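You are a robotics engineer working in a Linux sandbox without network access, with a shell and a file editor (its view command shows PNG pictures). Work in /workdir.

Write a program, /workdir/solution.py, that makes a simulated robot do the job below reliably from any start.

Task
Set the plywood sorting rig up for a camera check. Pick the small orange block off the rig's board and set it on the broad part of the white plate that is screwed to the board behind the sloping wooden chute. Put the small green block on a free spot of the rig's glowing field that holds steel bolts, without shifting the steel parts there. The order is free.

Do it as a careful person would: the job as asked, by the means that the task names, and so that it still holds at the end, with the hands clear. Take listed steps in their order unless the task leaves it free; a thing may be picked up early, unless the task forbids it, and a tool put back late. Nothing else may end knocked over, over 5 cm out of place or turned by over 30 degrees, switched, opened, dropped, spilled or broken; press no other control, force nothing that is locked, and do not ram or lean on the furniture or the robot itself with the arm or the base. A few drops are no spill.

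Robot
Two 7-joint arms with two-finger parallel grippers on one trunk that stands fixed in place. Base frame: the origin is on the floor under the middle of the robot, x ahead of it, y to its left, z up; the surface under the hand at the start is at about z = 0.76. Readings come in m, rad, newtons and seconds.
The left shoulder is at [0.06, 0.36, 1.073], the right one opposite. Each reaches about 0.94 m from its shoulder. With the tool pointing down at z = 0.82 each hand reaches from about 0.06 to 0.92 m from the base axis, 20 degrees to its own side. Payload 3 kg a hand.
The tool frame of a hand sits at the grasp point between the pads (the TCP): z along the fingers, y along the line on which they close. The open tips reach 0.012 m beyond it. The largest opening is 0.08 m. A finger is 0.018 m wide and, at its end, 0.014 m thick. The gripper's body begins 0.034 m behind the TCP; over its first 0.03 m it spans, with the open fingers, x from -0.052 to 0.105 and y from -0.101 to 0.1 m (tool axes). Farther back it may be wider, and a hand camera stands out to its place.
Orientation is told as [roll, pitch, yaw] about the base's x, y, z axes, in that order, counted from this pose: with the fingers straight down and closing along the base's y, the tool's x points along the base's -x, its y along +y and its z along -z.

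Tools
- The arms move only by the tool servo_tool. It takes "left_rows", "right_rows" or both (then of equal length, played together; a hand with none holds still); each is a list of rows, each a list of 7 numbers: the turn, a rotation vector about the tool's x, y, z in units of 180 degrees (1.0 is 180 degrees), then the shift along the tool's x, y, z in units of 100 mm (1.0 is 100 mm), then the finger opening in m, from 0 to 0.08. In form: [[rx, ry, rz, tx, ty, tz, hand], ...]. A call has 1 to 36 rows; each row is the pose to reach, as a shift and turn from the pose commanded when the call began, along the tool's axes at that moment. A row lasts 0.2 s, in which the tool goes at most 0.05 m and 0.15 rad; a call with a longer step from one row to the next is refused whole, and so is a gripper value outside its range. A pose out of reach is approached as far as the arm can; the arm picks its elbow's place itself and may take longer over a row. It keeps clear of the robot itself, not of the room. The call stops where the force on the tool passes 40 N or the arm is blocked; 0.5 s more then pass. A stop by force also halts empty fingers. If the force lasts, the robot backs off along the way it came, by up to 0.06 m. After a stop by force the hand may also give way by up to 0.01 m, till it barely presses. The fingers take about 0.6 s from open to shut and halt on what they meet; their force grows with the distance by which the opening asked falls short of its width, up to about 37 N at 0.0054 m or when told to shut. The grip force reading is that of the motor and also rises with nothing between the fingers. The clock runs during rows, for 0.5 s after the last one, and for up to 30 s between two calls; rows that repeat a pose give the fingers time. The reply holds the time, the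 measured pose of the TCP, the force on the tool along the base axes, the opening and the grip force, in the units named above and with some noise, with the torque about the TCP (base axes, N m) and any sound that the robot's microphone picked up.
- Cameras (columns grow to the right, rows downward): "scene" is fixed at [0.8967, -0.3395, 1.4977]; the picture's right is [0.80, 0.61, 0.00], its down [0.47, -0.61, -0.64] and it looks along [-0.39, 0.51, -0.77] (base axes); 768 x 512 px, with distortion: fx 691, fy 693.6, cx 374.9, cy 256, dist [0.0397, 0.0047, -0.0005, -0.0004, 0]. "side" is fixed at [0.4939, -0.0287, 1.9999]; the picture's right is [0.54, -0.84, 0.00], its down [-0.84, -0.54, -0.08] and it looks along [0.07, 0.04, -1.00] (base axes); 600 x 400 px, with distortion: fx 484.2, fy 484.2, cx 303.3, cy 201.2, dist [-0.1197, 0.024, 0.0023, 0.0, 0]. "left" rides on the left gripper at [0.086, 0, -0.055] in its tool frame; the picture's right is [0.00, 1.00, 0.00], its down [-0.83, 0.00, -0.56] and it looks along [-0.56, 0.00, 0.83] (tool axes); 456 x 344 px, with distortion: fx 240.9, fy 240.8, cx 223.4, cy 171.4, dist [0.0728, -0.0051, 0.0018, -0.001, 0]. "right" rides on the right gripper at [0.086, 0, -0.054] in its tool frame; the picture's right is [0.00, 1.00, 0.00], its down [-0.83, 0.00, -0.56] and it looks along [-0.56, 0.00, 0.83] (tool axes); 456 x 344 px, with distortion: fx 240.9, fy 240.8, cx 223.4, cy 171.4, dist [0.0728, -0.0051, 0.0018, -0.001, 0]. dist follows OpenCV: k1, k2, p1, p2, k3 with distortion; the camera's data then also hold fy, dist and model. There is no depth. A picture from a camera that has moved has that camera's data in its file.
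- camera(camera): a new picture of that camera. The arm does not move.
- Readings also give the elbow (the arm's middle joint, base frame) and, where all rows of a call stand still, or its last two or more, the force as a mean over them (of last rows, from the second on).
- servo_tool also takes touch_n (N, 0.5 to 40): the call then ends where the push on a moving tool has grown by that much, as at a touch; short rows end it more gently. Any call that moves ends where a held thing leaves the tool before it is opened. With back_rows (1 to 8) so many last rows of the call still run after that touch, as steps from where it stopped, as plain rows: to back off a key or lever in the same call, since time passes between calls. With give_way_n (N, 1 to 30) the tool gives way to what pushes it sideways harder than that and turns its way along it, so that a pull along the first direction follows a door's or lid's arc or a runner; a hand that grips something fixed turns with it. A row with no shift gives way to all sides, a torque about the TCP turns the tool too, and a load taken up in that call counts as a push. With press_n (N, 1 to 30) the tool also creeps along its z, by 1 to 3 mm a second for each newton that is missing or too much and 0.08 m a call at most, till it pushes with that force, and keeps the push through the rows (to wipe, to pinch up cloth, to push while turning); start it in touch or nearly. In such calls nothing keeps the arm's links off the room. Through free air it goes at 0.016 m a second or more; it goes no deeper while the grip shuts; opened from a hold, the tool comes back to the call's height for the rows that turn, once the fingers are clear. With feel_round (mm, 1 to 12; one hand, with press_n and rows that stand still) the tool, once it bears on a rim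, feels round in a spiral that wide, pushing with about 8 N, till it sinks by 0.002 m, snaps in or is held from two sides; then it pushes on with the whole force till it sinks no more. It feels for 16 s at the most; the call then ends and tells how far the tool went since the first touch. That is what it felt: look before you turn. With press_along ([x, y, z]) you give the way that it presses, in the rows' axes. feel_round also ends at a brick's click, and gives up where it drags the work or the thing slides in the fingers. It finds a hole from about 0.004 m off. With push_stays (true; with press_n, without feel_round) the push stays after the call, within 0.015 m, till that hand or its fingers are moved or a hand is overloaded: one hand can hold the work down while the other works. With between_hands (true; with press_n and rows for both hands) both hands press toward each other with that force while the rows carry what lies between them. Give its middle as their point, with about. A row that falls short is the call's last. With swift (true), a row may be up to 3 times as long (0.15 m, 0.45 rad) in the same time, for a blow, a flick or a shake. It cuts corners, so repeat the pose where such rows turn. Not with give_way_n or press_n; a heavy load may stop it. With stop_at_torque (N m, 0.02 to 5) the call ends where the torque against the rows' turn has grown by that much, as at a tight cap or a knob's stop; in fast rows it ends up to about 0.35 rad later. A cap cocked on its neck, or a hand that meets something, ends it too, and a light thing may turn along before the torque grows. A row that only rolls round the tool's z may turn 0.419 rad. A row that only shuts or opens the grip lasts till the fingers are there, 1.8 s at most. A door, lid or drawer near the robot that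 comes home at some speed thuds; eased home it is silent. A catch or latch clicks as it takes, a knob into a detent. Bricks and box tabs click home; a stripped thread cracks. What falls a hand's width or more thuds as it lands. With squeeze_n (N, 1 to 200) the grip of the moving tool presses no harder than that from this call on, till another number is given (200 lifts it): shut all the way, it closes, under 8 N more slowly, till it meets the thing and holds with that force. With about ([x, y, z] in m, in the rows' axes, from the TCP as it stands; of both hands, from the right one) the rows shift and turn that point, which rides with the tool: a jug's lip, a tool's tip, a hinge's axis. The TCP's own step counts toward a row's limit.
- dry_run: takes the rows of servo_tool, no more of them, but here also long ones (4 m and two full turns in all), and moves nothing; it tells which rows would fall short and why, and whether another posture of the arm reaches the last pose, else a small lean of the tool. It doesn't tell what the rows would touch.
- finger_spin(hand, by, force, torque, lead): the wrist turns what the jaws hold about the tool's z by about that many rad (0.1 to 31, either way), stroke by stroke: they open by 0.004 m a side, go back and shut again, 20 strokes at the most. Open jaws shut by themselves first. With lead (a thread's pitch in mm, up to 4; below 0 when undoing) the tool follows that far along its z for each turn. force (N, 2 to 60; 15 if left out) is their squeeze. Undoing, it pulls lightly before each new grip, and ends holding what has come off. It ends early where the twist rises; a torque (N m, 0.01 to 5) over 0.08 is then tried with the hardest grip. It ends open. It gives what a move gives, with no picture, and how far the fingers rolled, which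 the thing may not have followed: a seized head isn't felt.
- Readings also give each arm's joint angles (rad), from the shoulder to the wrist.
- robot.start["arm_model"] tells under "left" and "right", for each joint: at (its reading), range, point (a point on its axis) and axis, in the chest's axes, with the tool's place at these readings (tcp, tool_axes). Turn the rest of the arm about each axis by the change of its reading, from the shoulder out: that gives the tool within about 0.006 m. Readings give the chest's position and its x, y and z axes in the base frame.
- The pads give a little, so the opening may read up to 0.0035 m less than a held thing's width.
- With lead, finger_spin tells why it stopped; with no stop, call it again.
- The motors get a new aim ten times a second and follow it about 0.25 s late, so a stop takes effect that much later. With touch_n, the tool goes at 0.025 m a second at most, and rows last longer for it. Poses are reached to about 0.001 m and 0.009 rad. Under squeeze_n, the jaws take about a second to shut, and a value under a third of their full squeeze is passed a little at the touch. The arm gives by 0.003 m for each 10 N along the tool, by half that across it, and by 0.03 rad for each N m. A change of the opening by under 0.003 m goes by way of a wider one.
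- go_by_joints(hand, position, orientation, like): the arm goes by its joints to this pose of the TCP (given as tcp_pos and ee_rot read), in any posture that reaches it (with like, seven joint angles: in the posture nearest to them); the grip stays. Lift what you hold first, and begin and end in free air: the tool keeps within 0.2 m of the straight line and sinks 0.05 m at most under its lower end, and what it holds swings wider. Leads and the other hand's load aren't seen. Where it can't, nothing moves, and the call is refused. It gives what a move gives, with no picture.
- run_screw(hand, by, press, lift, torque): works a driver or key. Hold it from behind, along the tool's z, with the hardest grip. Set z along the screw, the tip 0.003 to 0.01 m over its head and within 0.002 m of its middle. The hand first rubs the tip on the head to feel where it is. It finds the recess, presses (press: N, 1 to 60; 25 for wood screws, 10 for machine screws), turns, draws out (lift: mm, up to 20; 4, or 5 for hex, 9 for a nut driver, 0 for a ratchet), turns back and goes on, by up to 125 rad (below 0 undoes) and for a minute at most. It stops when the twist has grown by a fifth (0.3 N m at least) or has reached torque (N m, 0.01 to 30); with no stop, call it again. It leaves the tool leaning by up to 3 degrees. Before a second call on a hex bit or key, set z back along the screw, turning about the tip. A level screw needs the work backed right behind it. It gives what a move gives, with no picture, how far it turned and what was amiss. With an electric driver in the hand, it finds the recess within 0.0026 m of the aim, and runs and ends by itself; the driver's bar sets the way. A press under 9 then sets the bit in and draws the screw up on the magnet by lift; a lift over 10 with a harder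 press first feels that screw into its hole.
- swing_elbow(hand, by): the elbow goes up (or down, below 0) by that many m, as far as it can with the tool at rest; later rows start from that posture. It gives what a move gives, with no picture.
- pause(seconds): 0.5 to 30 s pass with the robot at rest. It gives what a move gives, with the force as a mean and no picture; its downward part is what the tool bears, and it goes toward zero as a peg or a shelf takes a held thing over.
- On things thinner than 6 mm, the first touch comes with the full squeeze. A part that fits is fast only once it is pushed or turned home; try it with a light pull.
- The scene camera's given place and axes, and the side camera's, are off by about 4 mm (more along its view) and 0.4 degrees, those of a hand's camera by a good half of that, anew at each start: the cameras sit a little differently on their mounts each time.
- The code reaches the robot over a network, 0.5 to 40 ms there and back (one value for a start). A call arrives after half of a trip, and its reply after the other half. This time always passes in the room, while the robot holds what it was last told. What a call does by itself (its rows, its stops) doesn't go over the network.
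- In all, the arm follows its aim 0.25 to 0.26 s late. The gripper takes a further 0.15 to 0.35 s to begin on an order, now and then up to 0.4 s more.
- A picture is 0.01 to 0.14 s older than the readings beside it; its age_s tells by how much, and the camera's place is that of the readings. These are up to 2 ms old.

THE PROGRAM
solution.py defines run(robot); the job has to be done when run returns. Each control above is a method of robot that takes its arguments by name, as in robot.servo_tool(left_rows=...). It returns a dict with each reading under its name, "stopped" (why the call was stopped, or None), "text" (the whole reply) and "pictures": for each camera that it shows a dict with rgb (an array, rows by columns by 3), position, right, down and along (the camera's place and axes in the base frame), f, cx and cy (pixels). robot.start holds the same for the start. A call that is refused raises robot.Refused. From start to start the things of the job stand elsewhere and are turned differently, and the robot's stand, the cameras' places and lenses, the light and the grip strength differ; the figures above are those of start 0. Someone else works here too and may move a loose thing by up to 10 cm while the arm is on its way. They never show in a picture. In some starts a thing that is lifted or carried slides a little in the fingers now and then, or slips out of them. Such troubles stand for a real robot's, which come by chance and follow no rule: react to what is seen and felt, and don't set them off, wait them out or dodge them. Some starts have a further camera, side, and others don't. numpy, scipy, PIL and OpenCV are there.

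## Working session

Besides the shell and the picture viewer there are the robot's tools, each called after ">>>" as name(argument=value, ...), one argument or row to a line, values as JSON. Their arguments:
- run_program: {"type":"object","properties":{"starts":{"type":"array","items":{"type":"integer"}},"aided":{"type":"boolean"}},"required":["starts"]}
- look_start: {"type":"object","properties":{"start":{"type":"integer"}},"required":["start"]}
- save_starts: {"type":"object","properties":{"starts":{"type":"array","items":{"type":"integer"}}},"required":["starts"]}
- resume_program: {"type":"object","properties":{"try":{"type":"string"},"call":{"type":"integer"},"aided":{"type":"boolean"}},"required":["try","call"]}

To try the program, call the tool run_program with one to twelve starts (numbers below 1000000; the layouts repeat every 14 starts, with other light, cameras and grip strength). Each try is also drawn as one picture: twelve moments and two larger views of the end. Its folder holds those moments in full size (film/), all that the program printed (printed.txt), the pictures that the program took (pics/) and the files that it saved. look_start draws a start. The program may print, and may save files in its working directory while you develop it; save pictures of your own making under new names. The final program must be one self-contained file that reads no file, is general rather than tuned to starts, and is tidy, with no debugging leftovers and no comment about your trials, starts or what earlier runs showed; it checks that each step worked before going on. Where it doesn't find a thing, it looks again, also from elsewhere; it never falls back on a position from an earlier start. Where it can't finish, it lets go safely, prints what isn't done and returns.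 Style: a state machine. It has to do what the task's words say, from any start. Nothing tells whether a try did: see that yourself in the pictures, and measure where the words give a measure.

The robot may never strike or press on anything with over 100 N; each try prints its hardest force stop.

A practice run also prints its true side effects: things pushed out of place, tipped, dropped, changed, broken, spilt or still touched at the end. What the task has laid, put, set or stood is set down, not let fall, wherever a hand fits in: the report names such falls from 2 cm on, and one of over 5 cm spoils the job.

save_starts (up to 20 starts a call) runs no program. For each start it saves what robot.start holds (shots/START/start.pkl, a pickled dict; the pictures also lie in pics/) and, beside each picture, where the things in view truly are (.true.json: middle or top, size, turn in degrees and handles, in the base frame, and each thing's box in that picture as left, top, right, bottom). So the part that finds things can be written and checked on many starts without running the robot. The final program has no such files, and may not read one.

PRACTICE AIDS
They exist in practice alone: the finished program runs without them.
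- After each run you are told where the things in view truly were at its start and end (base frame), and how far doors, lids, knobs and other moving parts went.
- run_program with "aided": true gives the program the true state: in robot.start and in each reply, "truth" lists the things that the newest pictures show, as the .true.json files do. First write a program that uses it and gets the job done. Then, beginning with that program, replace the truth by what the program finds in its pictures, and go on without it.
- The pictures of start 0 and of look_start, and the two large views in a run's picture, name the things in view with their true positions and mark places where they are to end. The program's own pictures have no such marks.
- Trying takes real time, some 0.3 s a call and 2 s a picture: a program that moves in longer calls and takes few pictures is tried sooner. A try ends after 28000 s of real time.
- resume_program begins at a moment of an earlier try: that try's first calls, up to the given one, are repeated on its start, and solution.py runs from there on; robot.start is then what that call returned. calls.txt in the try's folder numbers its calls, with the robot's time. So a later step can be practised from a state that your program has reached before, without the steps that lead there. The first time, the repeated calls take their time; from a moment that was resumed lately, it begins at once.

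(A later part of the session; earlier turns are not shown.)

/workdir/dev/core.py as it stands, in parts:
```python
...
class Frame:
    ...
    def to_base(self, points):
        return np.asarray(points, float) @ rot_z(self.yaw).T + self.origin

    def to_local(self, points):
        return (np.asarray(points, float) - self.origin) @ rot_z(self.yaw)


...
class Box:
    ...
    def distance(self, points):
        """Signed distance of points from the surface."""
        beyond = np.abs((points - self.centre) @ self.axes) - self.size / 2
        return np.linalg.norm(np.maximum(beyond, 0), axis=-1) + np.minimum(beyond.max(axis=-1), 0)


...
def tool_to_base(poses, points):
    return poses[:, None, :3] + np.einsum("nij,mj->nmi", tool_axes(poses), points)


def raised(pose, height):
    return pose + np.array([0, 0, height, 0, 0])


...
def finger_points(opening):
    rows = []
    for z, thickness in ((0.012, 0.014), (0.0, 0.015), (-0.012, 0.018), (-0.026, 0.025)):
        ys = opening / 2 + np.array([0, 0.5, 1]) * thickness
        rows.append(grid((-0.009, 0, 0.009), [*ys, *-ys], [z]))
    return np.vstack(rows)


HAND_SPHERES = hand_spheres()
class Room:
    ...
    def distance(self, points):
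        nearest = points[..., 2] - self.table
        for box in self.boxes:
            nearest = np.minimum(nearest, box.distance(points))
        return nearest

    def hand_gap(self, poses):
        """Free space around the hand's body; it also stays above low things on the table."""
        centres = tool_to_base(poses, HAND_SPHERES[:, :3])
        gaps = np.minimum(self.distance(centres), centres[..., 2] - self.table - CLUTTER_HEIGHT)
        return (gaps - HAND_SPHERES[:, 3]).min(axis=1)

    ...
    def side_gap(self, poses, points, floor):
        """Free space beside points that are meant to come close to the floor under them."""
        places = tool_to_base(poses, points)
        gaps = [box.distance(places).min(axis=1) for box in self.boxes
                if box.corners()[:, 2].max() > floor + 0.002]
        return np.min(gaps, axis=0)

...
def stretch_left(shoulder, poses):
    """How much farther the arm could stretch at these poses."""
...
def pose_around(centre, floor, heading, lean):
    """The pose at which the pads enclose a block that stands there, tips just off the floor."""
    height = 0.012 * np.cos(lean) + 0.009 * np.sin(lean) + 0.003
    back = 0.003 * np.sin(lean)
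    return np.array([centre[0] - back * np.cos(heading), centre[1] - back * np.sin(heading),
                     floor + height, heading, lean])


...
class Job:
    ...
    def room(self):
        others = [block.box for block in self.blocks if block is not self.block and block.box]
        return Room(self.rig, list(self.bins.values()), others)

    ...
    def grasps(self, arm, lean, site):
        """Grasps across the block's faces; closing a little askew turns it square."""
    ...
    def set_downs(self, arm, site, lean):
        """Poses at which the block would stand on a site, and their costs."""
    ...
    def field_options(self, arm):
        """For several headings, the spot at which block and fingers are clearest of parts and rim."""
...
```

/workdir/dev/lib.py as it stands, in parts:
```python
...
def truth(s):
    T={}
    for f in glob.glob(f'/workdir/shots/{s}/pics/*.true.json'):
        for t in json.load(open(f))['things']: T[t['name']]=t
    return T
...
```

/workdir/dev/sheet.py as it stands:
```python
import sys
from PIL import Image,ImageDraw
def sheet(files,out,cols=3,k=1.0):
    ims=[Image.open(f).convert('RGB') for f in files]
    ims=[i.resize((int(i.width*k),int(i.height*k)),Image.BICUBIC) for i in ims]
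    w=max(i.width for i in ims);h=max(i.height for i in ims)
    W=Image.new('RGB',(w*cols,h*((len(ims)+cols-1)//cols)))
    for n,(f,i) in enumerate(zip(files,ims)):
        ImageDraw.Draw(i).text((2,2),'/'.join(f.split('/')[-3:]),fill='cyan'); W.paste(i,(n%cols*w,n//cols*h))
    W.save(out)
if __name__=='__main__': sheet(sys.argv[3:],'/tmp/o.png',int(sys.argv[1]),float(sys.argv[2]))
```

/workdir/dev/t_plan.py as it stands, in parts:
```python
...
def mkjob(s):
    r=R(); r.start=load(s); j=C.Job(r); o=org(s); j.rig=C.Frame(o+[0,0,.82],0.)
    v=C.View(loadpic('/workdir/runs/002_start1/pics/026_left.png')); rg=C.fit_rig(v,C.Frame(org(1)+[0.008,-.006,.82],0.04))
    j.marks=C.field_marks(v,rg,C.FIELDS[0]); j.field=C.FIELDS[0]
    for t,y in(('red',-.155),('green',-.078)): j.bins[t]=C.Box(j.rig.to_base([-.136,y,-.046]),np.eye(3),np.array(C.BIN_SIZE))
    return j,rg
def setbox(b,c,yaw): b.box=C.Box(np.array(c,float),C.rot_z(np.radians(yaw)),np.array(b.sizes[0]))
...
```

```bash
cd /workdir && sed -n 365,775p dev/core.py
```

```text
        tried.append((middle, area))
        for size, level in itertools.product(sizes, (PLATE_HEIGHT, 0.0, -BOARD_HEIGHT)):
            floor = rig.origin[2] + level
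            centre = view.point_at(middle, floor + size[2] / 2)
            hidden = level < 0 and inside(BOARD, rig.to_local(view.point_at(middle, rig.origin[2])))
            if hidden or abs(floor_under(rig, centre) - floor) > 0.001 or not allowed(centre):
                continue
            expected = view.silhouette(Box(centre, np.eye(3), np.array(size)).corners()).sum()
            if 0.5 * expected < area < 1.6 * expected:
                best = max(best, fit_box(view, tint, mask, centre, size, step),
                           key=lambda result: result[0])
    return best[1]


def field_marks(view, rig, outline):
    """Points of a glowing field, in the rig's axes, at which something lies; None if out of view."""
    outline = np.array(outline)
    low, high = outline[[0, 3], 0].max() + 0.003, outline[[1, 2], 0].min() - 0.003
    cells = at_height(np.stack(np.meshgrid(np.arange(low, high, 0.001),
                                           np.arange(-0.049, 0.049, 0.001)), axis=-1), 0)
    pixels = view.project(rig.to_base(cells))
    shown = view.shows(pixels)
    if shown.mean() < 0.6:
        return None
    colours = sample(view.rgb, pixels)
    unlike = np.abs(colours - np.median(colours[shown], axis=0)).max(axis=-1) > 28
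    marks = cv2.morphologyEx((unlike & shown).astype(np.uint8), cv2.MORPH_CLOSE,
                             np.ones((3, 3), np.uint8))
    marks = cv2.morphologyEx(marks, cv2.MORPH_OPEN, np.ones((2, 2), np.uint8))
    return cells[marks > 0]


# ---------------------------------------------------------------------------------------------
# Room for the hand
# ---------------------------------------------------------------------------------------------

def tool_axes(poses):
    """The tool's x, y and z as columns, for one pose or many."""
    heading, lean = poses[..., 3], poses[..., 4]
    ch, sh, cl, sl = np.cos(heading), np.sin(heading), np.cos(lean), np.sin(lean)
    return np.stack([np.stack([ch * cl, sh * cl, sl], axis=-1),
                     np.stack([sh, -ch, 0 * sh], axis=-1),
                     np.stack([ch * sl, sh * sl, -cl], axis=-1)], axis=-1)


def tool_to_base(poses, points):
    return poses[:, None, :3] + np.einsum("nij,mj->nmi", tool_axes(poses), points)


def raised(pose, height):
    return pose + np.array([0, 0, height, 0, 0])


def hand_spheres():
    """The hand behind its fingers, as rows of x, y, z and radius in the tool's axes."""
    across = np.linspace(-0.092, 0.092, 15)
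    return np.vstack([
        grid((-0.011, 0.011), across, [-0.042], [0.008]),
        grid((-0.016, 0.016), across, [-0.066], [0.010]),
        grid((-0.018, 0.018), across[::2], [-0.090], [0.012]),
        grid([-0.050], (-0.014, 0, 0.014), (-0.045, -0.063, -0.081), [0.003]),   # sensor box
        grid([0.097], [0], [-0.068], [0.025]),                                   # camera
        grid([0.055], [0], [-0.080], [0.015]),
        grid((-0.014, 0.014), (-0.045, -0.070), [-0.120], [0.024]),              # wrist
        grid([0], [0], np.linspace(-0.125, -0.255, 6), [0.048]),
    ])


def finger_points(opening):
    rows = []
    for z, thickness in ((0.012, 0.014), (0.0, 0.015), (-0.012, 0.018), (-0.026, 0.025)):
        ys = opening / 2 + np.array([0, 0.5, 1]) * thickness
        rows.append(grid((-0.009, 0, 0.009), [*ys, *-ys], [z]))
    return np.vstack(rows)


HAND_SPHERES = hand_spheres()


class Room:
    """The solid things around the hands."""

    def __init__(self, rig, bins, others):
        self.rig, self.bins = rig, bins
        self.table = rig.origin[2] - BOARD_HEIGHT
        self.boxes = [solid(rig, limits) for limits in RIG_SOLIDS] + [self.chute()] + others
        for box in bins:
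            frame, (x, y, z) = Frame(box.centre, box.yaw), box.size / 2
            self.boxes += [solid(frame, (*rect, -z, z)) for rect in (
                (-x, x, -y, BIN_WALL - y), (-x, x, y - BIN_WALL, y),
                (-x, BIN_WALL - x, -y, y), (x - BIN_WALL, x, -y, y))]

    def chute(self):
        (x0, z0), (x1, z1) = CHUTE_RAMP
        axes = Rotation.from_euler("y", -np.arctan2(z1 - z0, x1 - x0)).as_matrix()
        top = np.array([x0 + x1, CHUTE[2] + CHUTE[3], z0 + z1]) / 2
        size = np.array([np.hypot(x1 - x0, z1 - z0), CHUTE[3] - CHUTE[2], CHUTE_THICKNESS])
        centre = self.rig.to_base(top - axes[:, 2] * CHUTE_THICKNESS / 2)
        return Box(centre, rot_z(self.rig.yaw) @ axes, size)

    def distance(self, points):
        nearest = points[..., 2] - self.table
        for box in self.boxes:
            nearest = np.minimum(nearest, box.distance(points))
        return nearest

    def hand_gap(self, poses):
        """Free space around the hand's body; it also stays above low things on the table."""
        centres = tool_to_base(poses, HAND_SPHERES[:, :3])
        gaps = np.minimum(self.distance(centres), centres[..., 2] - self.table - CLUTTER_HEIGHT)
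        return (gaps - HAND_SPHERES[:, 3]).min(axis=1)

    def gap(self, poses, points):
        """Free space around points that ride with the tool."""
        return self.distance(tool_to_base(poses, points)).min(axis=1)

    def side_gap(self, poses, points, floor):
        """Free space beside points that are meant to come close to the floor under them."""
        places = tool_to_base(poses, points)
        gaps = [box.distance(places).min(axis=1) for box in self.boxes
                if box.corners()[:, 2].max() > floor + 0.002]
        return np.min(gaps, axis=0)

    def over_things(self, points):
        """Which points are above a bin, the chute or the far side of the tray's rim."""
        over = inside(CHUTE, self.rig.to_local(points), 0.015)
        for box in self.bins:
            x, y, _ = box.size / 2
            over |= inside((-x, x, -y, y), Frame(box.centre, box.yaw).to_local(points), 0.025)
        return over


def stretch_left(shoulder, poses):
    """How much farther the arm could stretch at these poses."""
    along = tool_axes(poses)[..., 2]
    inward = shoulder - (poses[..., :3] - WRIST_BEHIND * along)
    behind = np.sum(inward * along, axis=-1)
    beside = np.linalg.norm(inward - behind[..., None] * along, axis=-1)
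    return ARM_LENGTH - np.hypot(behind, beside - WRIST_BESIDE)


def shortfall(value, wanted):
    return np.maximum(1 - value / wanted, 0) ** 2


def posture_cost(room, arm, poses, opening, floor):
    """How awkward it is to work at these poses; infinite where it can't be done."""
    stretch = stretch_left(arm.shoulder, poses)
    body = np.minimum(room.hand_gap(poses), room.hand_gap(raised(poses, HOVER)))
    fingers = room.side_gap(poses, finger_points(opening), floor)
    turn = arm.side * (poses[:, 3] - arm.bearing(poses))
    cost = (3 * shortfall(stretch, 0.03) + 3 * shortfall(body, 0.02)
            + 2 * shortfall(fingers, 0.012) + 0.4 * turn ** 2)
    possible = (stretch > 0.004) & (body > 0.005) & (fingers > 0.002) & (turn > -0.4) & (turn < 1.7)
    return np.where(possible, cost, np.inf)


def pose_around(centre, floor, heading, lean):
    """The pose at which the pads enclose a block that stands there, tips just off the floor."""
    height = 0.012 * np.cos(lean) + 0.009 * np.sin(lean) + 0.003
    back = 0.003 * np.sin(lean)
    return np.array([centre[0] - back * np.cos(heading), centre[1] - back * np.sin(heading),
                     floor + height, heading, lean])


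def spaced(path, spacing):
    """Poses along a path, about this far apart; a radian counts as 0.25 m."""
    steps = np.diff(path, axis=0)
    lengths = np.maximum(np.linalg.norm(steps[:, :3], axis=1),
                         0.25 * np.linalg.norm(steps[:, 3:], axis=1))
    poses = [path[:1]]
    for start, step, length in zip(path, steps, lengths):
        count = max(int(np.ceil(length / spacing)), 1)
        poses.append(start + np.outer(np.arange(1, count + 1) / count, step))
    return np.vstack(poses)


def plan_route(room, start, goal, riders, carrying):
    """A clear path between two poses, or None. A load goes low and around other things."""
    def gaps(poses):
        return np.minimum(room.hand_gap(poses), room.gap(poses, riders))

    margin = min(0.018, gaps(np.array([start, goal])).min() - 0.001)
    tracks = [np.array([start, goal])]
    for depth in (-0.13, -0.19, -0.24):
        bends = np.array([start, goal])
        local = room.rig.to_local(bends[:, :3])
        local[:, 0] = np.minimum(local[:, 0], depth)
        bends[:, :3] = room.rig.to_base(local)
        tracks.append(np.array([start, *bends, goal]))
    best = (np.inf, None)
    for track in tracks:
        poses = spaced(track, 0.015)
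        way = np.append(0, np.cumsum(np.linalg.norm(np.diff(poses[:, :2], axis=0), axis=1)))
        cost = way[-1] * (1 + 4 * carrying * room.over_things(poses[:, :3]).mean())
        if cost >= best[0]:
            continue
        if carrying:
            poses[1:-1, 2] = min(start[2], goal[2])
        tight = np.ones(len(poses), bool)
        for _ in range(25):
            tight[tight] = gaps(poses[tight]) < margin
            if not tight.any():
                break
            poses[tight, 2] += 0.006
        poses[:, 2] = np.max(poses[:, 2] - np.abs(way[:, None] - way), axis=1)
        path = np.vstack([start, poses, goal])
        cost += np.abs(np.diff(path[:, 2])).sum()
        if cost < best[0] and gaps(spaced(path, 0.015)).min() > margin - 0.004:
            best = cost, path
    return best[1]


# ---------------------------------------------------------------------------------------------
# Moving
# ---------------------------------------------------------------------------------------------

class Setback(Exception):
    """A step did not work; the job goes on from a safe pose."""


class Arm:
    def __init__(self, robot, name):
        self.robot, self.name, self.side = robot, name, SIDE[name]
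        self.reading = robot.start
        chest = np.array(self.reading["chest axes"]).T
        self.shoulder = (np.array(self.reading["chest position"])
                         + chest @ self.reading["arm_model"][name]["point"][0])
        self.home = np.array([0.45, 0.40 * self.side, 1.04, 0.0, 0.2])
        self.grip = 0.08

    @property
    def position(self):
        return np.array(self.reading[self.name + "_tcp_pos"], float)

    @property
    def axes(self):
        return Rotation.from_euler("xyz", self.reading[self.name + "_ee_rot"]).as_matrix() @ TOOL_DOWN

    @property
    def opening(self):
        return self.reading[self.name + "_opening"]

    @property
    def pose(self):
        _, across, along = self.axes.T
        heading = self.unwrap(np.arctan2(across[0], -across[1]))
        lean = np.arctan2(along[0] * np.cos(heading) + along[1] * np.sin(heading), -along[2])
        return np.array([*self.position, heading, lean])

    def unwrap(self, heading):
        """The turn of a heading that lies within the wrist's range."""
        return wrap(heading - self.side, 2 * np.pi) + self.side

    def bearing(self, points):
        return np.arctan2(points[..., 1] - self.shoulder[1], points[..., 0] - self.shoulder[0])

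    def rows(self, poses):
        turns = Rotation.from_matrix(self.axes.T @ tool_axes(poses)).as_rotvec() / np.pi
        shifts = (poses[:, :3] - self.position) @ self.axes * 10
        rows = np.column_stack([turns, shifts, np.full(len(poses), self.grip)])
        return {self.name + "_rows": rows.tolist()}

    def reaches(self, poses):
        try:
            reply = self.robot.dry_run(**self.rows(np.array(poses)))
        except self.robot.Refused:
            return False
        return "fall short" not in reply["text"]

    def send(self, poses, **options):
        self.reading = self.robot.servo_tool(**self.rows(poses), **options)
        return self.reading["stopped"]

    def follow(self, path, speed, **options):
        """Go along a path, easing in and out. Returns why the arm stopped early, or None."""
        path = np.vstack([self.pose, path])
        steps = np.diff(path, axis=0)
        times = np.maximum(np.linalg.norm(steps[:, :3], axis=1) / speed,
                           np.linalg.norm(steps[:, 3:], axis=1) / 0.62) + 1e-6
        times = np.append(0, np.cumsum(times)) / ROW_TIME
        count = int(np.ceil(times[-1])) + 2
        pace = np.minimum(np.minimum(np.arange(count), np.arange(count)[::-1]) + 1, 3)
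        ticks = np.cumsum(pace) / pace.sum() * times[-1]
        poses = np.column_stack([np.interp(ticks, times, column) for column in path.T])
        for part in np.array_split(poses, int(np.ceil(count / MAX_ROWS))):
            stopped = self.send(part, **options)
            if stopped:
                return stopped
        return None

    def move(self, path, speed):
        """Go along a path and make sure that the hand arrived."""
        path = np.atleast_2d(path)
        stopped = self.follow(path, speed)
        if stopped:
            raise Setback(f"the {self.name} arm stopped: {stopped}")
        error = self.pose - path[-1]
        if np.linalg.norm(error[:3]) > 0.008 or np.abs(error[3:]).max() > 0.06:
            raise Setback(f"the {self.name} arm fell short of its aim")

    def set_fingers(self, opening):
        self.grip = opening
        self.send(np.array([self.pose] * 3))

    def holds(self):
        return self.grip == 0 and self.opening > BLOCK_WIDTH - 0.006


# ---------------------------------------------------------------------------------------------
# The job
# ---------------------------------------------------------------------------------------------

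@dataclass
class Block:
    tint: str
    sizes: tuple
    hand: str
    site: str
    box: Box = None
    placed: bool = False
    tries: int = 0


@dataclass
class Plan:
    grasp: np.ndarray
    place: np.ndarray
    site: str


class Job:
    """The state machine: each state is a method that returns the next one."""

    def __init__(self, robot):
        self.robot = robot
        self.arms = {name: Arm(robot, name) for name in SIDE}
        self.fixed_cameras = [name for name in robot.start["pictures"] if name not in SIDE]
        self.blocks = [
            Block("orange", ((0.022, 0.022, 0.027), (0.027, 0.022, 0.022)), "right", "plate"),
            Block("green", ((0.022, 0.022, 0.022),), "left", "field")]
        self.arm = self.arms["left"]
        self.rig = self.plate = self.field = self.marks = None
        self.block = self.plan = None
        self.bins = {}

    def run(self):
        state = self.survey
        while state:
            try:
                state = state()
            except (Setback, self.robot.Refused) as setback:
                print(f"{state.__name__}: {setback}")
                state = self.recover if self.block else self.finish

    # ----- states -----

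    def survey(self):
        """Find the rig, the field with the steel parts and the loose things."""
        views = [View(picture) for picture in self.robot.start["pictures"].values()]
        for arm in self.arms.values():
            back = arm.pose
            back[0], back[2] = min(back[0], 0.5), max(back[2], 1.0)
            arm.move([back, arm.home], TRAVEL_SPEED)
        self.rig = spot_rig(views) or self.spot_rig_again()
        self.measure_rig()
        for view in views:
            self.note_bins(view, renew=False)
            for block in self.blocks:
                block.box = block.box or self.find(view, block)
        return self.choose

    def choose(self):
        open_blocks = [b for b in self.blocks if not b.placed and b.tries < MAX_TRIES]
        if not open_blocks:
            self.block = None
            return self.finish
        self.block = open_blocks[0]
        self.block.tries += 1
        return self.inspect if self.block.box else self.search

    def search(self):
        """Look for the block with the fixed cameras, then with the hands from several places."""
        for view in self.overviews():
            self.block.box = self.find(view, self.block)
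            if self.block.box:
                return self.inspect
        self.block.tries += 3
        raise Setback(f"the {self.block.tint} block is not to be seen")

    def inspect(self):
        """Measure the block from close by."""
        near = self.block.box.centre
        for name in sorted(SIDE, key=lambda name: name != self.block.hand):
            view = self.look_at(self.arms[name], near)
            if view:
                self.note_bins(view, renew=True)
                self.sight(view)
                return self.decide
        self.block.box = None
        raise Setback(f"no hand can look at the {self.block.tint} block")

    def decide(self):
        """Choose a hand and a grasp that also suit the set-down; else move the block first."""
        for site in (self.block.site, "table"):
            for arm, plan in self.plans(site)[:4]:
                self.use(arm)
                if arm.reaches([raised(plan.grasp, HOVER), plan.grasp, raised(plan.grasp, HOVER),
                                raised(plan.place, HOVER), plan.place]):
                    self.plan = plan
                    return self.approach
```

View /workdir/start0/pics/000_scene.png

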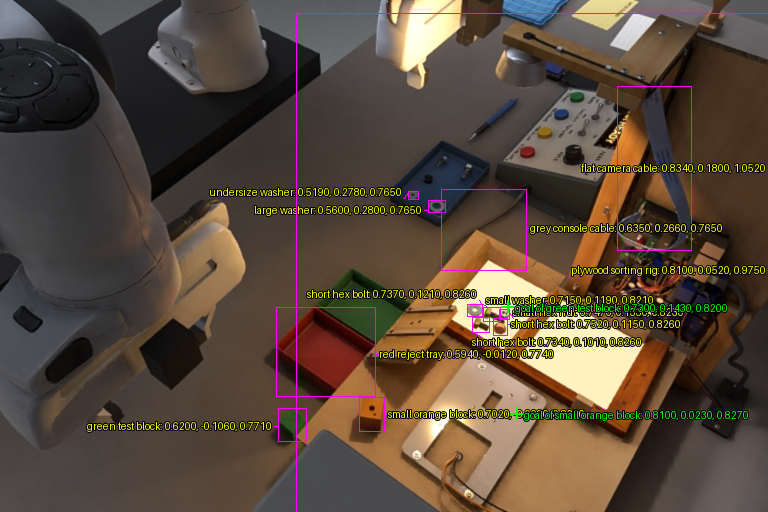

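```bash
cd /workdir/dev && cat > t_g.py <<'E'
from t_plan import *
for s in (0,1,5,6):
    j,rg=mkjob(s);T=truth(s)
    b=j.blocks[1]; setbox(b,T['green test block']['centre'],T['green test block']['yaw']); j.block=b; a=j.arm=j.arms['left']
    print('==',s,j.rig.to_local(b.box.centre),T['green test block']['yaw'])
    op=j.field_options(a)
    if s==0: print([(j.rig.to_local(o[0]).round(3),round(o[1],2),o[2]) for o in op]); print(j.marks.min(0),j.marks.max(0))
    rm=j.room()
    for lean in C.LEANS:
        poses,c=j.set_downs(a,'field',lean)
        g,gc=j.grasps(a,lean,'field')
        print(round(np.degrees(lean)),'place',c.round(1),'stretch',C.stretch_left(a.shoulder,poses).round(3),'body',rm.hand_gap(poses).round(3),rm.hand_gap(C.raised(poses,C.HOVER)).round(3),'fing',rm.side_gap(poses,C.finger_points(C.RELEASE_OPENING),.82).round(3),'grasp',gc.min().round(2))
E
python3 t_g.py
```

```text
== 0 [-0.11  -0.249 -0.049] 176.0
[(array([-0.004,  0.018,  0.   ]), np.float64(-0.52), np.float64(0.888720892222168)), (array([-0.01 ,  0.018,  0.   ]), np.float64(-0.35), np.float64(0.8918048013839461)), (array([-0.013,  0.018,  0.   ]), np.float64(-0.17), np.float64(0.7156918904617786)), (array([-0.021,  0.019,  0.   ]), np.float64(0.0), np.float64(0.3802777777777866)), (array([-0.019,  0.018,  0.   ]), np.float64(0.17), np.float64(0.5785282145880508))]
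[-0.0235 -0.049   0.    ] [ 0.0325 -0.004   0.    ]
12 place [inf inf inf inf inf] stretch [0.15  0.157 0.16  0.167 0.162] body [-0.01   0.003 -0.005 -0.007 -0.014] [-0.01  -0.016 -0.029 -0.034 -0.034] fing [0.007 0.007 0.007 0.007 0.007] grasp 0.41
16 place [inf inf inf inf inf] stretch [0.161 0.168 0.172 0.178 0.172] body [-0.005  0.006 -0.003 -0.007 -0.011] [-0.006 -0.018 -0.03  -0.027 -0.028] fing [0.007 0.007 0.007 0.007 0.007] grasp 0.31
20 place [inf inf inf inf inf] stretch [0.172 0.179 0.182 0.188 0.182] body [-0.002  0.001 -0.    -0.006 -0.01 ] [-0.01  -0.02  -0.027 -0.02  -0.021] fing [0.007 0.007 0.007 0.007 0.007] grasp 0.69
25 place [inf inf inf inf inf] stretch [0.183 0.191 0.194 0.199 0.193] body [-0.002 -0.005 -0.004 -0.003 -0.009] [-0.014 -0.02  -0.019 -0.011 -0.013] fing [0.007 0.007 0.007 0.007 0.007] grasp 1.56
30 place [inf inf inf inf inf] stretch [0.193 0.201 0.204 0.209 0.202] body [-0.005 -0.005 -0.003 -0.001 -0.009] [-0.012 -0.011 -0.009 -0.002 -0.003] fing [0.007 0.007 0.007 0.007 0.007] grasp inf
35 place [inf inf inf inf inf] stretch [0.201 0.208 0.212 0.217 0.209] body [-0.002  0.     0.003  0.    -0.01 ] [-0.005 -0.002  0.     0.008  0.006] fing [0.007 0.007 0.007 0.007 0.007] grasp inf
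40 place [inf 2.6 2.3 inf inf] stretch [0.207 0.214 0.217 0.223 0.215] body [ 0.001  0.008  0.008  0.002 -0.01 ] [0.004 0.008 0.01  0.018 0.016] fing [0.005 0.006 0.006 0.007 0.007] grasp inf
45 place [inf 2.4 2.4 inf inf] stretch [0.21  0.217 0.22  0.226 0.22 ] body [-0.002  0.011  0.009  0.002 -0.011] [0.013 0.017 0.02  0.028 0.026] fing [0.004 0.004 0.005 0.006 0.005] grasp inf
== 1 [-0.152 -0.271 -0.049] -61.0
12 place [inf inf inf inf inf] stretch [0.102 0.108 0.112 0.119 0.114] body [-0.01   0.003 -0.005 -0.007 -0.014] [-0.01  -0.016 -0.029 -0.034 -0.034] fing [0.007 0.007 0.007 0.007 0.007] grasp 0.61
16 place [inf inf inf inf inf] stretch [0.113 0.12  0.124 0.13  0.125] body [-0.005  0.006 -0.003 -0.007 -0.011] [-0.006 -0.018 -0.03  -0.027 -0.028] fing [0.007 0.007 0.007 0.007 0.007] grasp 0.75
20 place [inf inf inf inf inf] stretch [0.124 0.131 0.135 0.141 0.135] body [-0.002  0.001 -0.    -0.006 -0.01 ] [-0.01  -0.02  -0.027 -0.02  -0.021] fing [0.007 0.007 0.007 0.007 0.007] grasp 1.13
25 place [inf inf inf inf inf] stretch [0.135 0.143 0.147 0.152 0.146] body [-0.002 -0.005 -0.004 -0.003 -0.009] [-0.014 -0.02  -0.019 -0.011 -0.013] fing [0.007 0.007 0.007 0.007 0.007] grasp 1.99
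30 place [inf inf inf inf inf] stretch [0.145 0.153 0.157 0.162 0.155] body [-0.005 -0.005 -0.003 -0.001 -0.009] [-0.012 -0.011 -0.009 -0.002 -0.003] fing [0.007 0.007 0.007 0.007 0.007] grasp inf
35 place [inf inf inf inf inf] stretch [0.153 0.161 0.165 0.17  0.163] body [-0.002  0.     0.003  0.    -0.01 ] [-0.005 -0.002  0.     0.008  0.006] fing [0.007 0.007 0.007 0.007 0.007] grasp inf
40 place [inf 2.6 2.3 inf inf] stretch [0.16  0.167 0.171 0.176 0.169] body [ 0.001  0.008  0.008  0.002 -0.01 ] [0.004 0.008 0.01  0.018 0.016] fing [0.005 0.006 0.006 0.007 0.007] grasp inf
45 place [inf 2.4 2.4 inf inf] stretch [0.164 0.17  0.174 0.18  0.174] body [-0.002  0.011  0.009  0.002 -0.011] [0.013 0.017 0.02  0.028 0.026] fing [0.004 0.004 0.005 0.006 0.005] grasp inf
== 5 [-0.114 -0.229 -0.049] 64.0
12 place [inf inf inf inf inf] stretch [0.102 0.109 0.112 0.119 0.114] body [-0.01   0.003 -0.005 -0.007 -0.014] [-0.01  -0.016 -0.029 -0.034 -0.034] fing [0.007 0.007 0.007 0.007 0.007] grasp inf
16 place [inf inf inf inf inf] stretch [0.113 0.12  0.124 0.13  0.125] body [-0.005  0.006 -0.003 -0.007 -0.011] [-0.006 -0.018 -0.03  -0.027 -0.028] fing [0.007 0.007 0.007 0.007 0.007] grasp inf
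20 place [inf inf inf inf inf] stretch [0.124 0.131 0.135 0.141 0.135] body [-0.002  0.001 -0.    -0.006 -0.01 ] [-0.01  -0.02  -0.027 -0.02  -0.021] fing [0.007 0.007 0.007 0.007 0.007] grasp inf
25 place [inf inf inf inf inf] stretch [0.135 0.143 0.147 0.152 0.146] body [-0.002 -0.005 -0.004 -0.003 -0.009] [-0.014 -0.02  -0.019 -0.011 -0.013] fing [0.007 0.007 0.007 0.007 0.007] grasp inf
30 place [inf inf inf inf inf] stretch [0.145 0.153 0.157 0.162 0.155] body [-0.005 -0.005 -0.003 -0.001 -0.009] [-0.012 -0.011 -0.009 -0.002 -0.003] fing [0.007 0.007 0.007 0.007 0.007] grasp inf
35 place [inf inf inf inf inf] stretch [0.154 0.161 0.165 0.17  0.163] body [-0.002  0.     0.003  0.    -0.01 ] [-0.005 -0.002  0.     0.008  0.006] fing [0.007 0.007 0.007 0.007 0.007] grasp inf
40 place [inf 2.6 2.3 inf inf] stretch [0.16  0.167 0.171 0.176 0.169] body [ 0.001  0.008  0.008  0.002 -0.01 ] [0.004 0.008 0.01  0.018 0.016] fing [0.005 0.006 0.006 0.007 0.007] grasp inf
45 place [inf 2.4 2.4 inf inf] stretch [0.164 0.171 0.174 0.18  0.174] body [-0.002  0.011  0.009  0.002 -0.011] [0.013 0.017 0.02  0.028 0.026] fing [0.004 0.004 0.005 0.006 0.005] grasp inf
== 6 [-0.113 -0.231 -0.049] -41.0
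12 place [inf inf inf inf inf] stretch [0.134 0.14  0.144 0.149 0.144] body [-0.01   0.003 -0.005 -0.007 -0.014] [-0.01  -0.016 -0.029 -0.034 -0.034] fing [0.007 0.007 0.007 0.007 0.007] grasp inf
16 place [inf inf inf inf inf] stretch [0.146 0.152 0.155 0.16  0.154] body [-0.005  0.006 -0.003 -0.007 -0.011] [-0.006 -0.018 -0.03  -0.027 -0.028] fing [0.007 0.007 0.007 0.007 0.007] grasp inf
20 place [inf inf inf inf inf] stretch [0.157 0.163 0.166 0.17  0.164] body [-0.002  0.001 -0.    -0.006 -0.01 ] [-0.01  -0.02  -0.027 -0.02  -0.021] fing [0.007 0.007 0.007 0.007 0.007] grasp inf
25 place [inf inf inf inf inf] stretch [0.168 0.175 0.177 0.182 0.174] body [-0.002 -0.005 -0.004 -0.003 -0.009] [-0.014 -0.02  -0.019 -0.011 -0.013] fing [0.007 0.007 0.007 0.007 0.007] grasp inf
30 place [inf inf inf inf inf] stretch [0.178 0.185 0.187 0.191 0.183] body [-0.005 -0.005 -0.003 -0.001 -0.009] [-0.012 -0.011 -0.009 -0.002 -0.003] fing [0.007 0.007 0.007 0.007 0.007] grasp inf
35 place [inf inf inf inf inf] stretch [0.186 0.193 0.195 0.199 0.191] body [-0.002  0.     0.003  0.    -0.01 ] [-0.005 -0.002  0.     0.008  0.006] fing [0.007 0.007 0.007 0.007 0.007] grasp inf
40 place [inf 2.6 2.4 inf inf] stretch [0.192 0.198 0.201 0.205 0.197] body [ 0.001  0.008  0.008  0.002 -0.01 ] [0.004 0.008 0.01  0.018 0.016] fing [0.005 0.006 0.006 0.007 0.007] grasp inf
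45 place [inf 2.4 2.4 inf inf] stretch [0.195 0.201 0.204 0.209 0.201] body [-0.002  0.011  0.009  0.002 -0.011] [0.013 0.017 0.02  0.028 0.026] fing [0.004 0.004 0.005 0.006 0.005] grasp inf
```

```bash
cd /workdir && ls runs/002_start1/pics | head -80
```

```text
000_left.json
000_left.png
000_right.json
000_right.png
000_scene.json
000_scene.png
000_side.json
000_side.png
008_right.json
008_right.png
009_scene.json
009_scene.png
010_side.json
010_side.png
012_right.json
012_right.png
013_scene.json
013_scene.png
014_side.json
014_side.png
016_right.json
016_right.png
017_scene.json
017_scene.png
018_side.json
018_side.png
019_left.json
019_left.png
024_left.json
024_left.png
026_left.json
026_left.png
027_scene.json
027_scene.png
028_side.json
028_side.png
029_right.json
029_right.png
032_left.json
032_left.png
033_scene.json
033_scene.png
034_side.json
034_side.png
035_right.json
035_right.png
```

```bash
cd /workdir && P=runs/002_start1/pics && python3 dev/sheet.py 2 1.5 $P/024_left.png $P/026_left.png $P/032_left.png $P/035_right.png && cp /tmp/o.png /tmp/o1.png && python3 dev/sheet.py 2 1.1 $P/027_scene.png $P/033_scene.png $P/028_side.png $P/034_side.png; cat runs/002_start1/calls.txt | cut -c1-200 | head -50
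```

```text
1 2.4 s servo_tool
2 3.7 s servo_tool
3 5.6 s servo_tool
4 5.7 s dry_run
5 5.7 s dry_run
6 8.4 s servo_tool
7 8.5 s camera
8 8.5 s camera
9 8.6 s camera
10 9.7 s servo_tool
11 9.7 s camera
12 9.8 s camera
13 9.8 s camera
14 11.3 s servo_tool
15 11.3 s camera
16 11.3 s camera
17 11.4 s camera
18 11.4 s camera
19 13.5 s servo_tool
20 17.8 s servo_tool
21 19.8 s servo_tool
22 19.8 s camera
23 20.9 s servo_tool
24 21.0 s camera
25 21.0 s camera
26 21.1 s camera
27 21.1 s camera
28 22.4 s servo_tool
29 24.6 s servo_tool
30 24.6 s camera
31 24.7 s camera
32 24.7 s camera
33 24.8 s camera
```

View /tmp/o1.png

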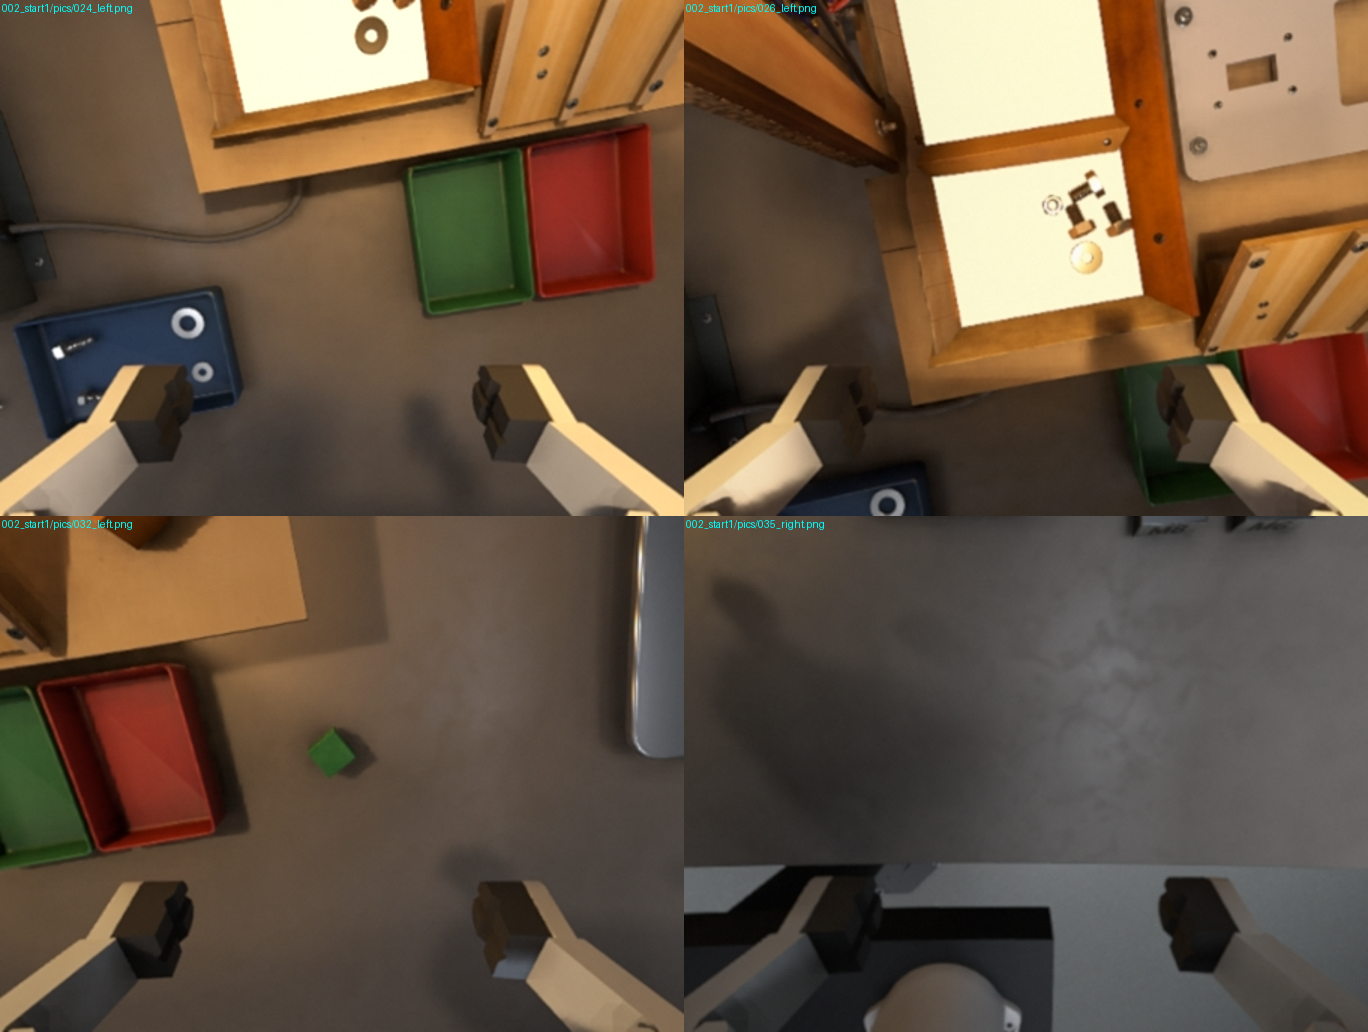

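View /tmp/o.png

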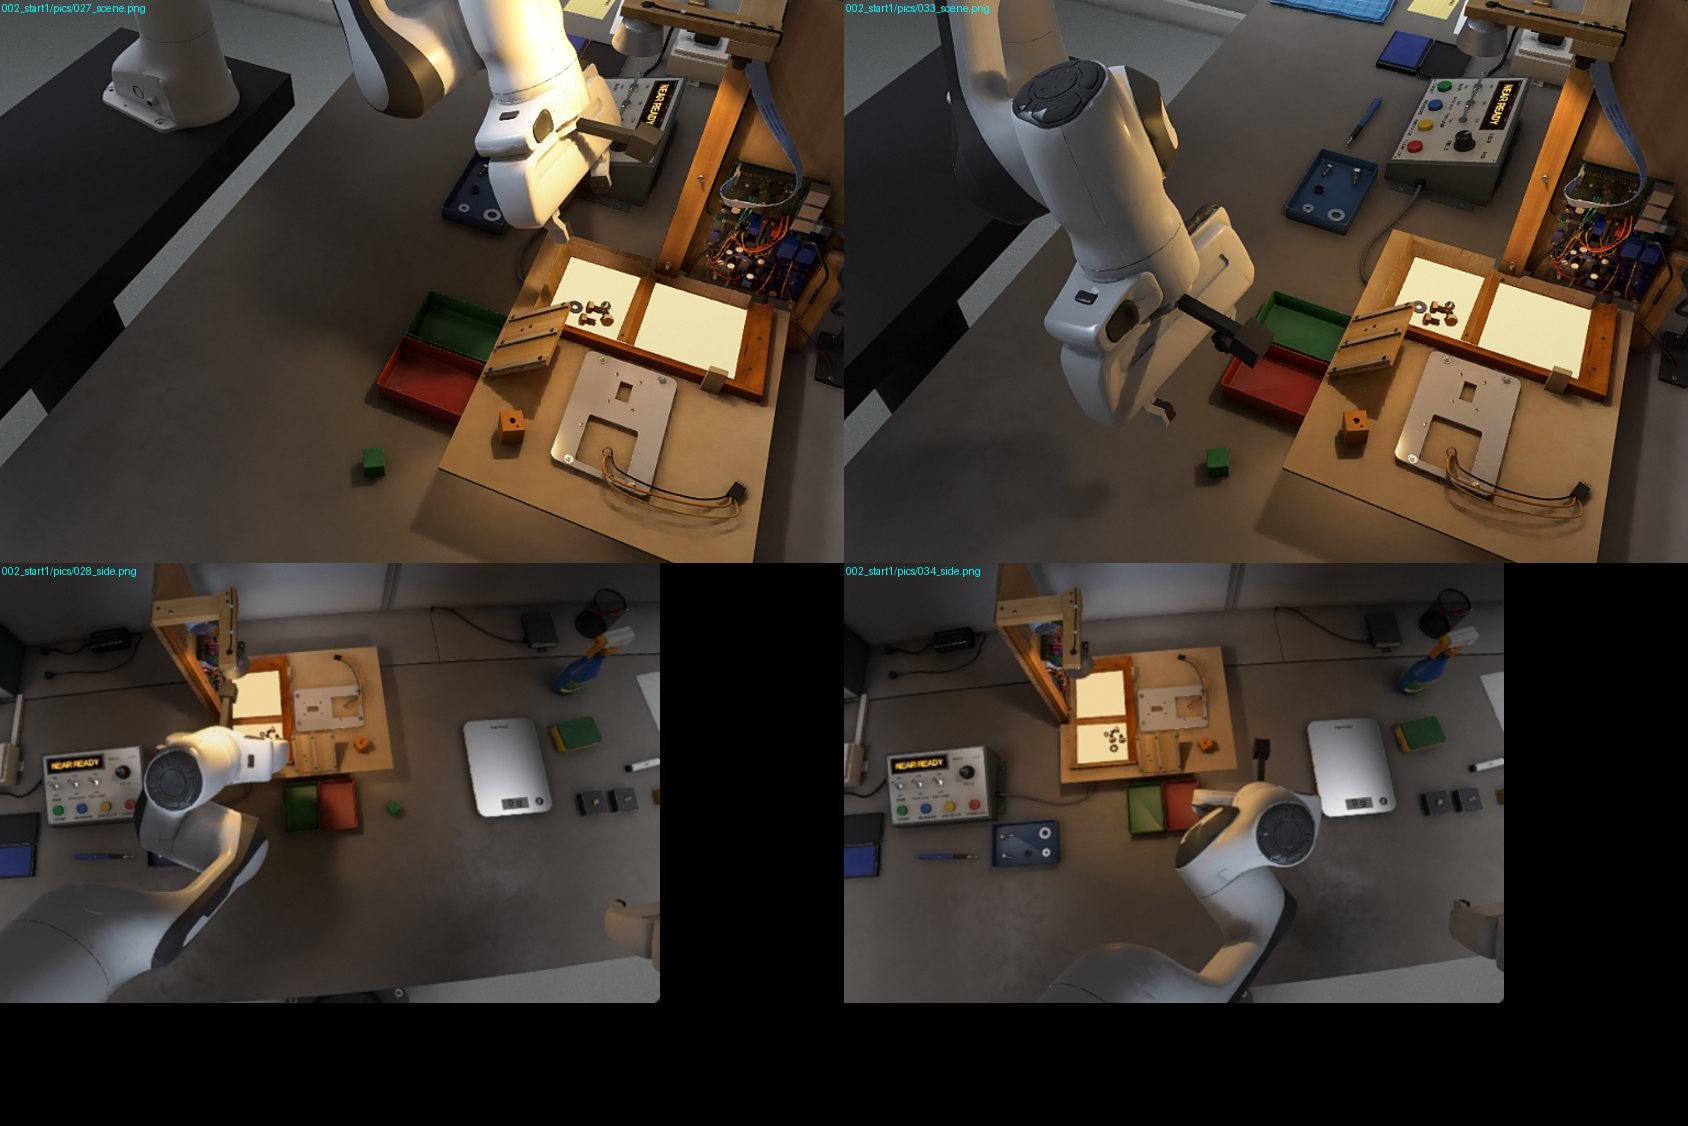

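```bash
cd /workdir/dev && cat > t_g2.py <<'E'
from t_plan import *
j,rg=mkjob(0); j.block=j.blocks[1]; rm=j.room(); a=j.arms['left']
names=['board','plate','loom','rimN','rimR','rimL','rimF','div','stop','prop','tower','elec','cable','beam','lamp','chute']+['bin']*8
def worst(p):
    c=C.tool_to_base(p[None],C.HAND_SPHERES[:,:3])[0]
    D=np.array([b.distance(c)-C.HAND_SPHERES[:,3] for b in rm.boxes]); i,k=np.unravel_index(D.argmin(),D.shape)
    return D.min(),names[i],C.HAND_SPHERES[k,:3].round(2)
leans=(-40,-30,-20,-10,0,10,15,20,25,30,40)
for spot in ((-0.018,0.018),(0.0,0.02)):
  print(spot); print('     ',''.join(f'{l:>11}' for l in leans))
  for h in range(-90,271,15):
    out=''
    for l in leans:
        s=j.rig.to_base((*spot,0)); p=C.pose_around(s,s[2],np.radians(h),abs(np.radians(l))); p[4]=np.radians(l)
        w=min(worst(p),worst(C.raised(p,.025)),key=lambda t:t[0])
        out+=f'{w[0]*1000:5.0f} {w[1]:5}'
    print(f'{h:5}',out)
E
python3 t_g2.py
```

```text
(-0.018, 0.018)
              -40        -30        -20        -10          0         10         15         20         25         30         40
  -90   -29 prop   -29 prop   -24 chute  -26 cable  -26 cable  -26 cable  -27 tower  -32 tower  -32 tower  -32 tower  -32 tower
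  -75   -22 plate  -15 cable  -31 cable  -27 cable  -27 cable  -27 tower  -28 tower  -27 tower  -26 tower  -24 tower  -27 tower
  -60   -24 plate  -37 cable  -31 cable  -34 cable  -24 cable  -19 tower  -22 tower  -22 tower  -20 tower  -19 tower  -15 tower
  -45   -33 rimR   -38 cable  -34 cable  -30 cable  -22 tower  -16 tower  -11 tower   -7 tower   -5 tower   -2 tower    3 tower
  -30   -30 elec   -32 elec   -34 cable  -26 tower  -15 lamp     3 tower   -4 cable   -7 cable   -4 cable    2 cable   13 rimL 
  -15   -45 cable  -47 cable  -46 cable  -24 beam   -15 lamp   -10 cable  -18 cable  -22 cable  -13 cable   -4 cable   15 cable
    0   -66 cable  -66 cable  -66 cable  -25 beam   -15 lamp   -10 cable  -18 cable  -24 cable  -15 cable   -6 cable   -1 chute
   15   -87 cable  -89 cable  -63 cable  -36 elec   -31 elec   -17 elec   -18 cable  -22 cable  -13 cable  -12 chute  -11 chute
   30   -70 tower  -69 tower  -55 cable  -36 tower  -31 tower  -25 tower  -21 tower  -16 tower   -7 tower   -7 chute  -14 chute
   45   -61 tower  -60 tower  -47 tower  -39 tower  -32 tower  -22 tower  -16 tower  -10 tower   -4 tower    4 tower   -4 chute
   60   -40 tower  -40 tower  -29 tower  -16 tower  -15 lamp   -21 lamp   -16 lamp    -7 lamp     8 tower   13 tower    1 rimN 
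   75   -31 elec   -28 elec   -16 elec    -3 cable  -15 lamp   -21 lamp   -16 lamp    -8 lamp     9 lamp     4 chute   -4 chute
   90   -34 tower  -29 tower  -17 tower  -16 elec   -15 lamp   -21 lamp   -16 lamp    -7 lamp    -2 cable    4 chute   -3 chute
  105   -28 tower  -25 tower  -27 tower  -26 tower  -15 lamp   -21 lamp   -16 lamp   -10 elec    -6 elec    -2 elec     3 rimR 
  120   -17 tower  -21 tower  -23 tower  -17 tower  -21 tower  -21 lamp   -16 lamp   -15 beam   -15 elec   -14 elec   -11 elec 
  135    -0 board   -4 tower   -9 tower  -17 tower  -22 tower  -21 lamp   -24 beam   -25 tower  -23 tower  -21 elec   -22 elec 
  150    14 board   17 tower   11 tower    2 tower  -15 lamp   -25 tower  -30 cable  -29 cable  -29 cable  -29 cable  -34 elec 
  165    14 chute   11 chute    7 chute   -3 lamp   -15 lamp   -25 beam   -45 cable  -48 cable  -46 cable  -46 cable  -44 cable
  180    -3 chute   -6 chute   -8 chute  -10 lamp   -15 lamp   -26 beam   -47 cable  -66 cable  -66 cable  -66 cable  -66 cable
  195    -9 chute  -10 chute  -10 chute  -16 lamp   -15 lamp   -25 beam   -45 cable  -65 cable  -85 cable  -90 cable  -87 cable
  210   -14 chute   -7 chute    4 chute  -19 lamp   -15 lamp   -22 beam   -38 tower  -56 cable  -65 cable  -70 tower  -72 tower
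  225    -3 board    5 chute    1 lamp   -20 lamp   -15 lamp   -17 cable  -33 tower  -48 tower  -63 tower  -59 tower  -58 tower
  240   -24 chute  -13 chute   -8 lamp   -21 lamp   -19 cable  -34 cable  -38 cable  -34 cable  -40 tower  -39 tower  -42 elec 
  255   -29 chute  -30 chute  -18 chute  -21 lamp   -27 cable  -33 cable  -35 cable  -34 cable  -34 cable  -36 cable  -47 tower
  270   -29 prop   -29 prop   -24 chute  -26 cable  -26 cable  -26 cable  -27 tower  -32 tower  -32 tower  -32 tower  -32 tower
(0.0, 0.02)
              -40        -30        -20        -10          0         10         15         20         25         30         40
  -90   -17 board  -14 chute  -17 cable  -37 cable  -44 cable  -44 cable  -44 cable  -44 cable  -49 tower  -40 tower  -46 tower
  -75   -24 plate  -17 cable  -36 cable  -43 cable  -44 cable  -40 cable  -37 cable  -34 cable  -37 tower  -35 tower  -34 tower
  -60   -25 elec   -38 cable  -44 cable  -41 cable  -42 cable  -31 cable  -33 tower  -31 tower  -36 tower  -34 tower  -32 tower
  -45   -32 elec   -38 cable  -42 cable  -41 cable  -33 cable  -34 tower  -29 tower  -25 tower  -23 tower  -20 tower  -15 tower
  -30   -37 elec   -38 cable  -40 cable  -39 cable  -30 tower  -15 tower  -10 tower  -12 cable  -16 cable  -16 cable    0 cable
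  -15   -49 elec   -52 cable  -53 cable  -40 cable  -13 lamp   -10 cable  -18 cable  -24 cable  -30 cable  -22 cable   -3 cable
    0   -68 cable  -68 cable  -68 cable  -42 cable  -13 lamp   -12 lamp   -18 cable  -24 cable  -30 cable  -24 cable   -6 chute
   15   -87 cable  -92 cable  -81 cable  -40 cable  -35 elec   -32 elec   -28 elec   -24 cable  -30 cable  -22 cable   -7 chute
   30   -72 tower  -73 cable  -73 cable  -42 elec   -39 elec   -27 elec   -23 tower  -24 cable  -25 cable  -17 cable   -8 chute
   45   -71 tower  -67 tower  -65 tower  -39 tower  -46 tower  -40 tower  -34 tower  -28 tower  -22 tower  -14 tower    1 rimN 
   60   -52 tower  -51 tower  -47 tower  -26 tower  -29 tower  -23 tower  -19 tower  -14 tower  -10 tower   -5 tower    1 rimN 
   75   -38 elec   -30 elec   -26 tower  -15 tower  -13 lamp   -21 lamp   -16 lamp    -8 lamp     4 tower    6 tower    2 chute
   90   -34 elec   -32 elec   -34 elec   -30 elec   -15 elec   -21 lamp   -16 lamp    -7 lamp    -3 cable    3 cable    1 chute
  105   -37 tower  -32 tower  -33 tower  -28 tower  -26 elec   -22 elec   -17 beam   -12 elec    -8 elec    -4 elec     3 elec 
  120   -30 tower  -32 tower  -31 tower  -31 tower  -34 tower  -23 beam   -25 beam   -29 elec   -27 elec   -24 elec   -21 elec 
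  135   -17 tower  -22 tower  -27 tower  -35 tower  -25 tower  -32 tower  -33 tower  -32 elec   -29 elec   -29 elec   -30 elec 
  150    -3 board   -1 tower   -7 tower  -16 tower  -30 tower  -37 cable  -40 cable  -40 cable  -40 cable  -36 tower  -39 elec 
  165     5 chute    2 chute   -2 chute   -4 chute  -13 lamp   -41 cable  -52 cable  -52 cable  -51 cable  -51 cable  -46 cable
  180    -6 chute   -6 chute   -6 chute  -12 lamp   -13 lamp   -43 cable  -65 cable  -68 cable  -68 cable  -68 cable  -68 cable
  195    -9 chute   -8 chute    2 chute  -18 lamp   -13 lamp   -41 cable  -63 cable  -83 cable  -93 cable  -91 cable  -87 cable
  210    -5 chute    6 chute   -2 lamp   -20 lamp   -13 lamp   -37 cable  -56 cable  -74 cable  -73 cable  -73 cable  -72 tower
  225   -17 board   -5 chute   -8 lamp   -21 lamp   -15 cable  -33 tower  -51 tower  -66 tower  -69 tower  -68 tower  -68 tower
  240   -22 chute  -26 chute  -12 chute  -21 lamp   -21 cable  -39 cable  -38 cable  -48 tower  -53 tower  -49 tower  -52 tower
  255   -33 prop   -32 prop   -30 chute  -21 lamp   -39 cable  -41 cable  -44 cable  -44 cable  -41 cable  -43 tower  -45 tower
  270   -17 board  -14 chute  -17 cable  -37 cable  -44 cable  -44 cable  -44 cable  -44 cable  -49 tower  -40 tower  -46 tower
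```

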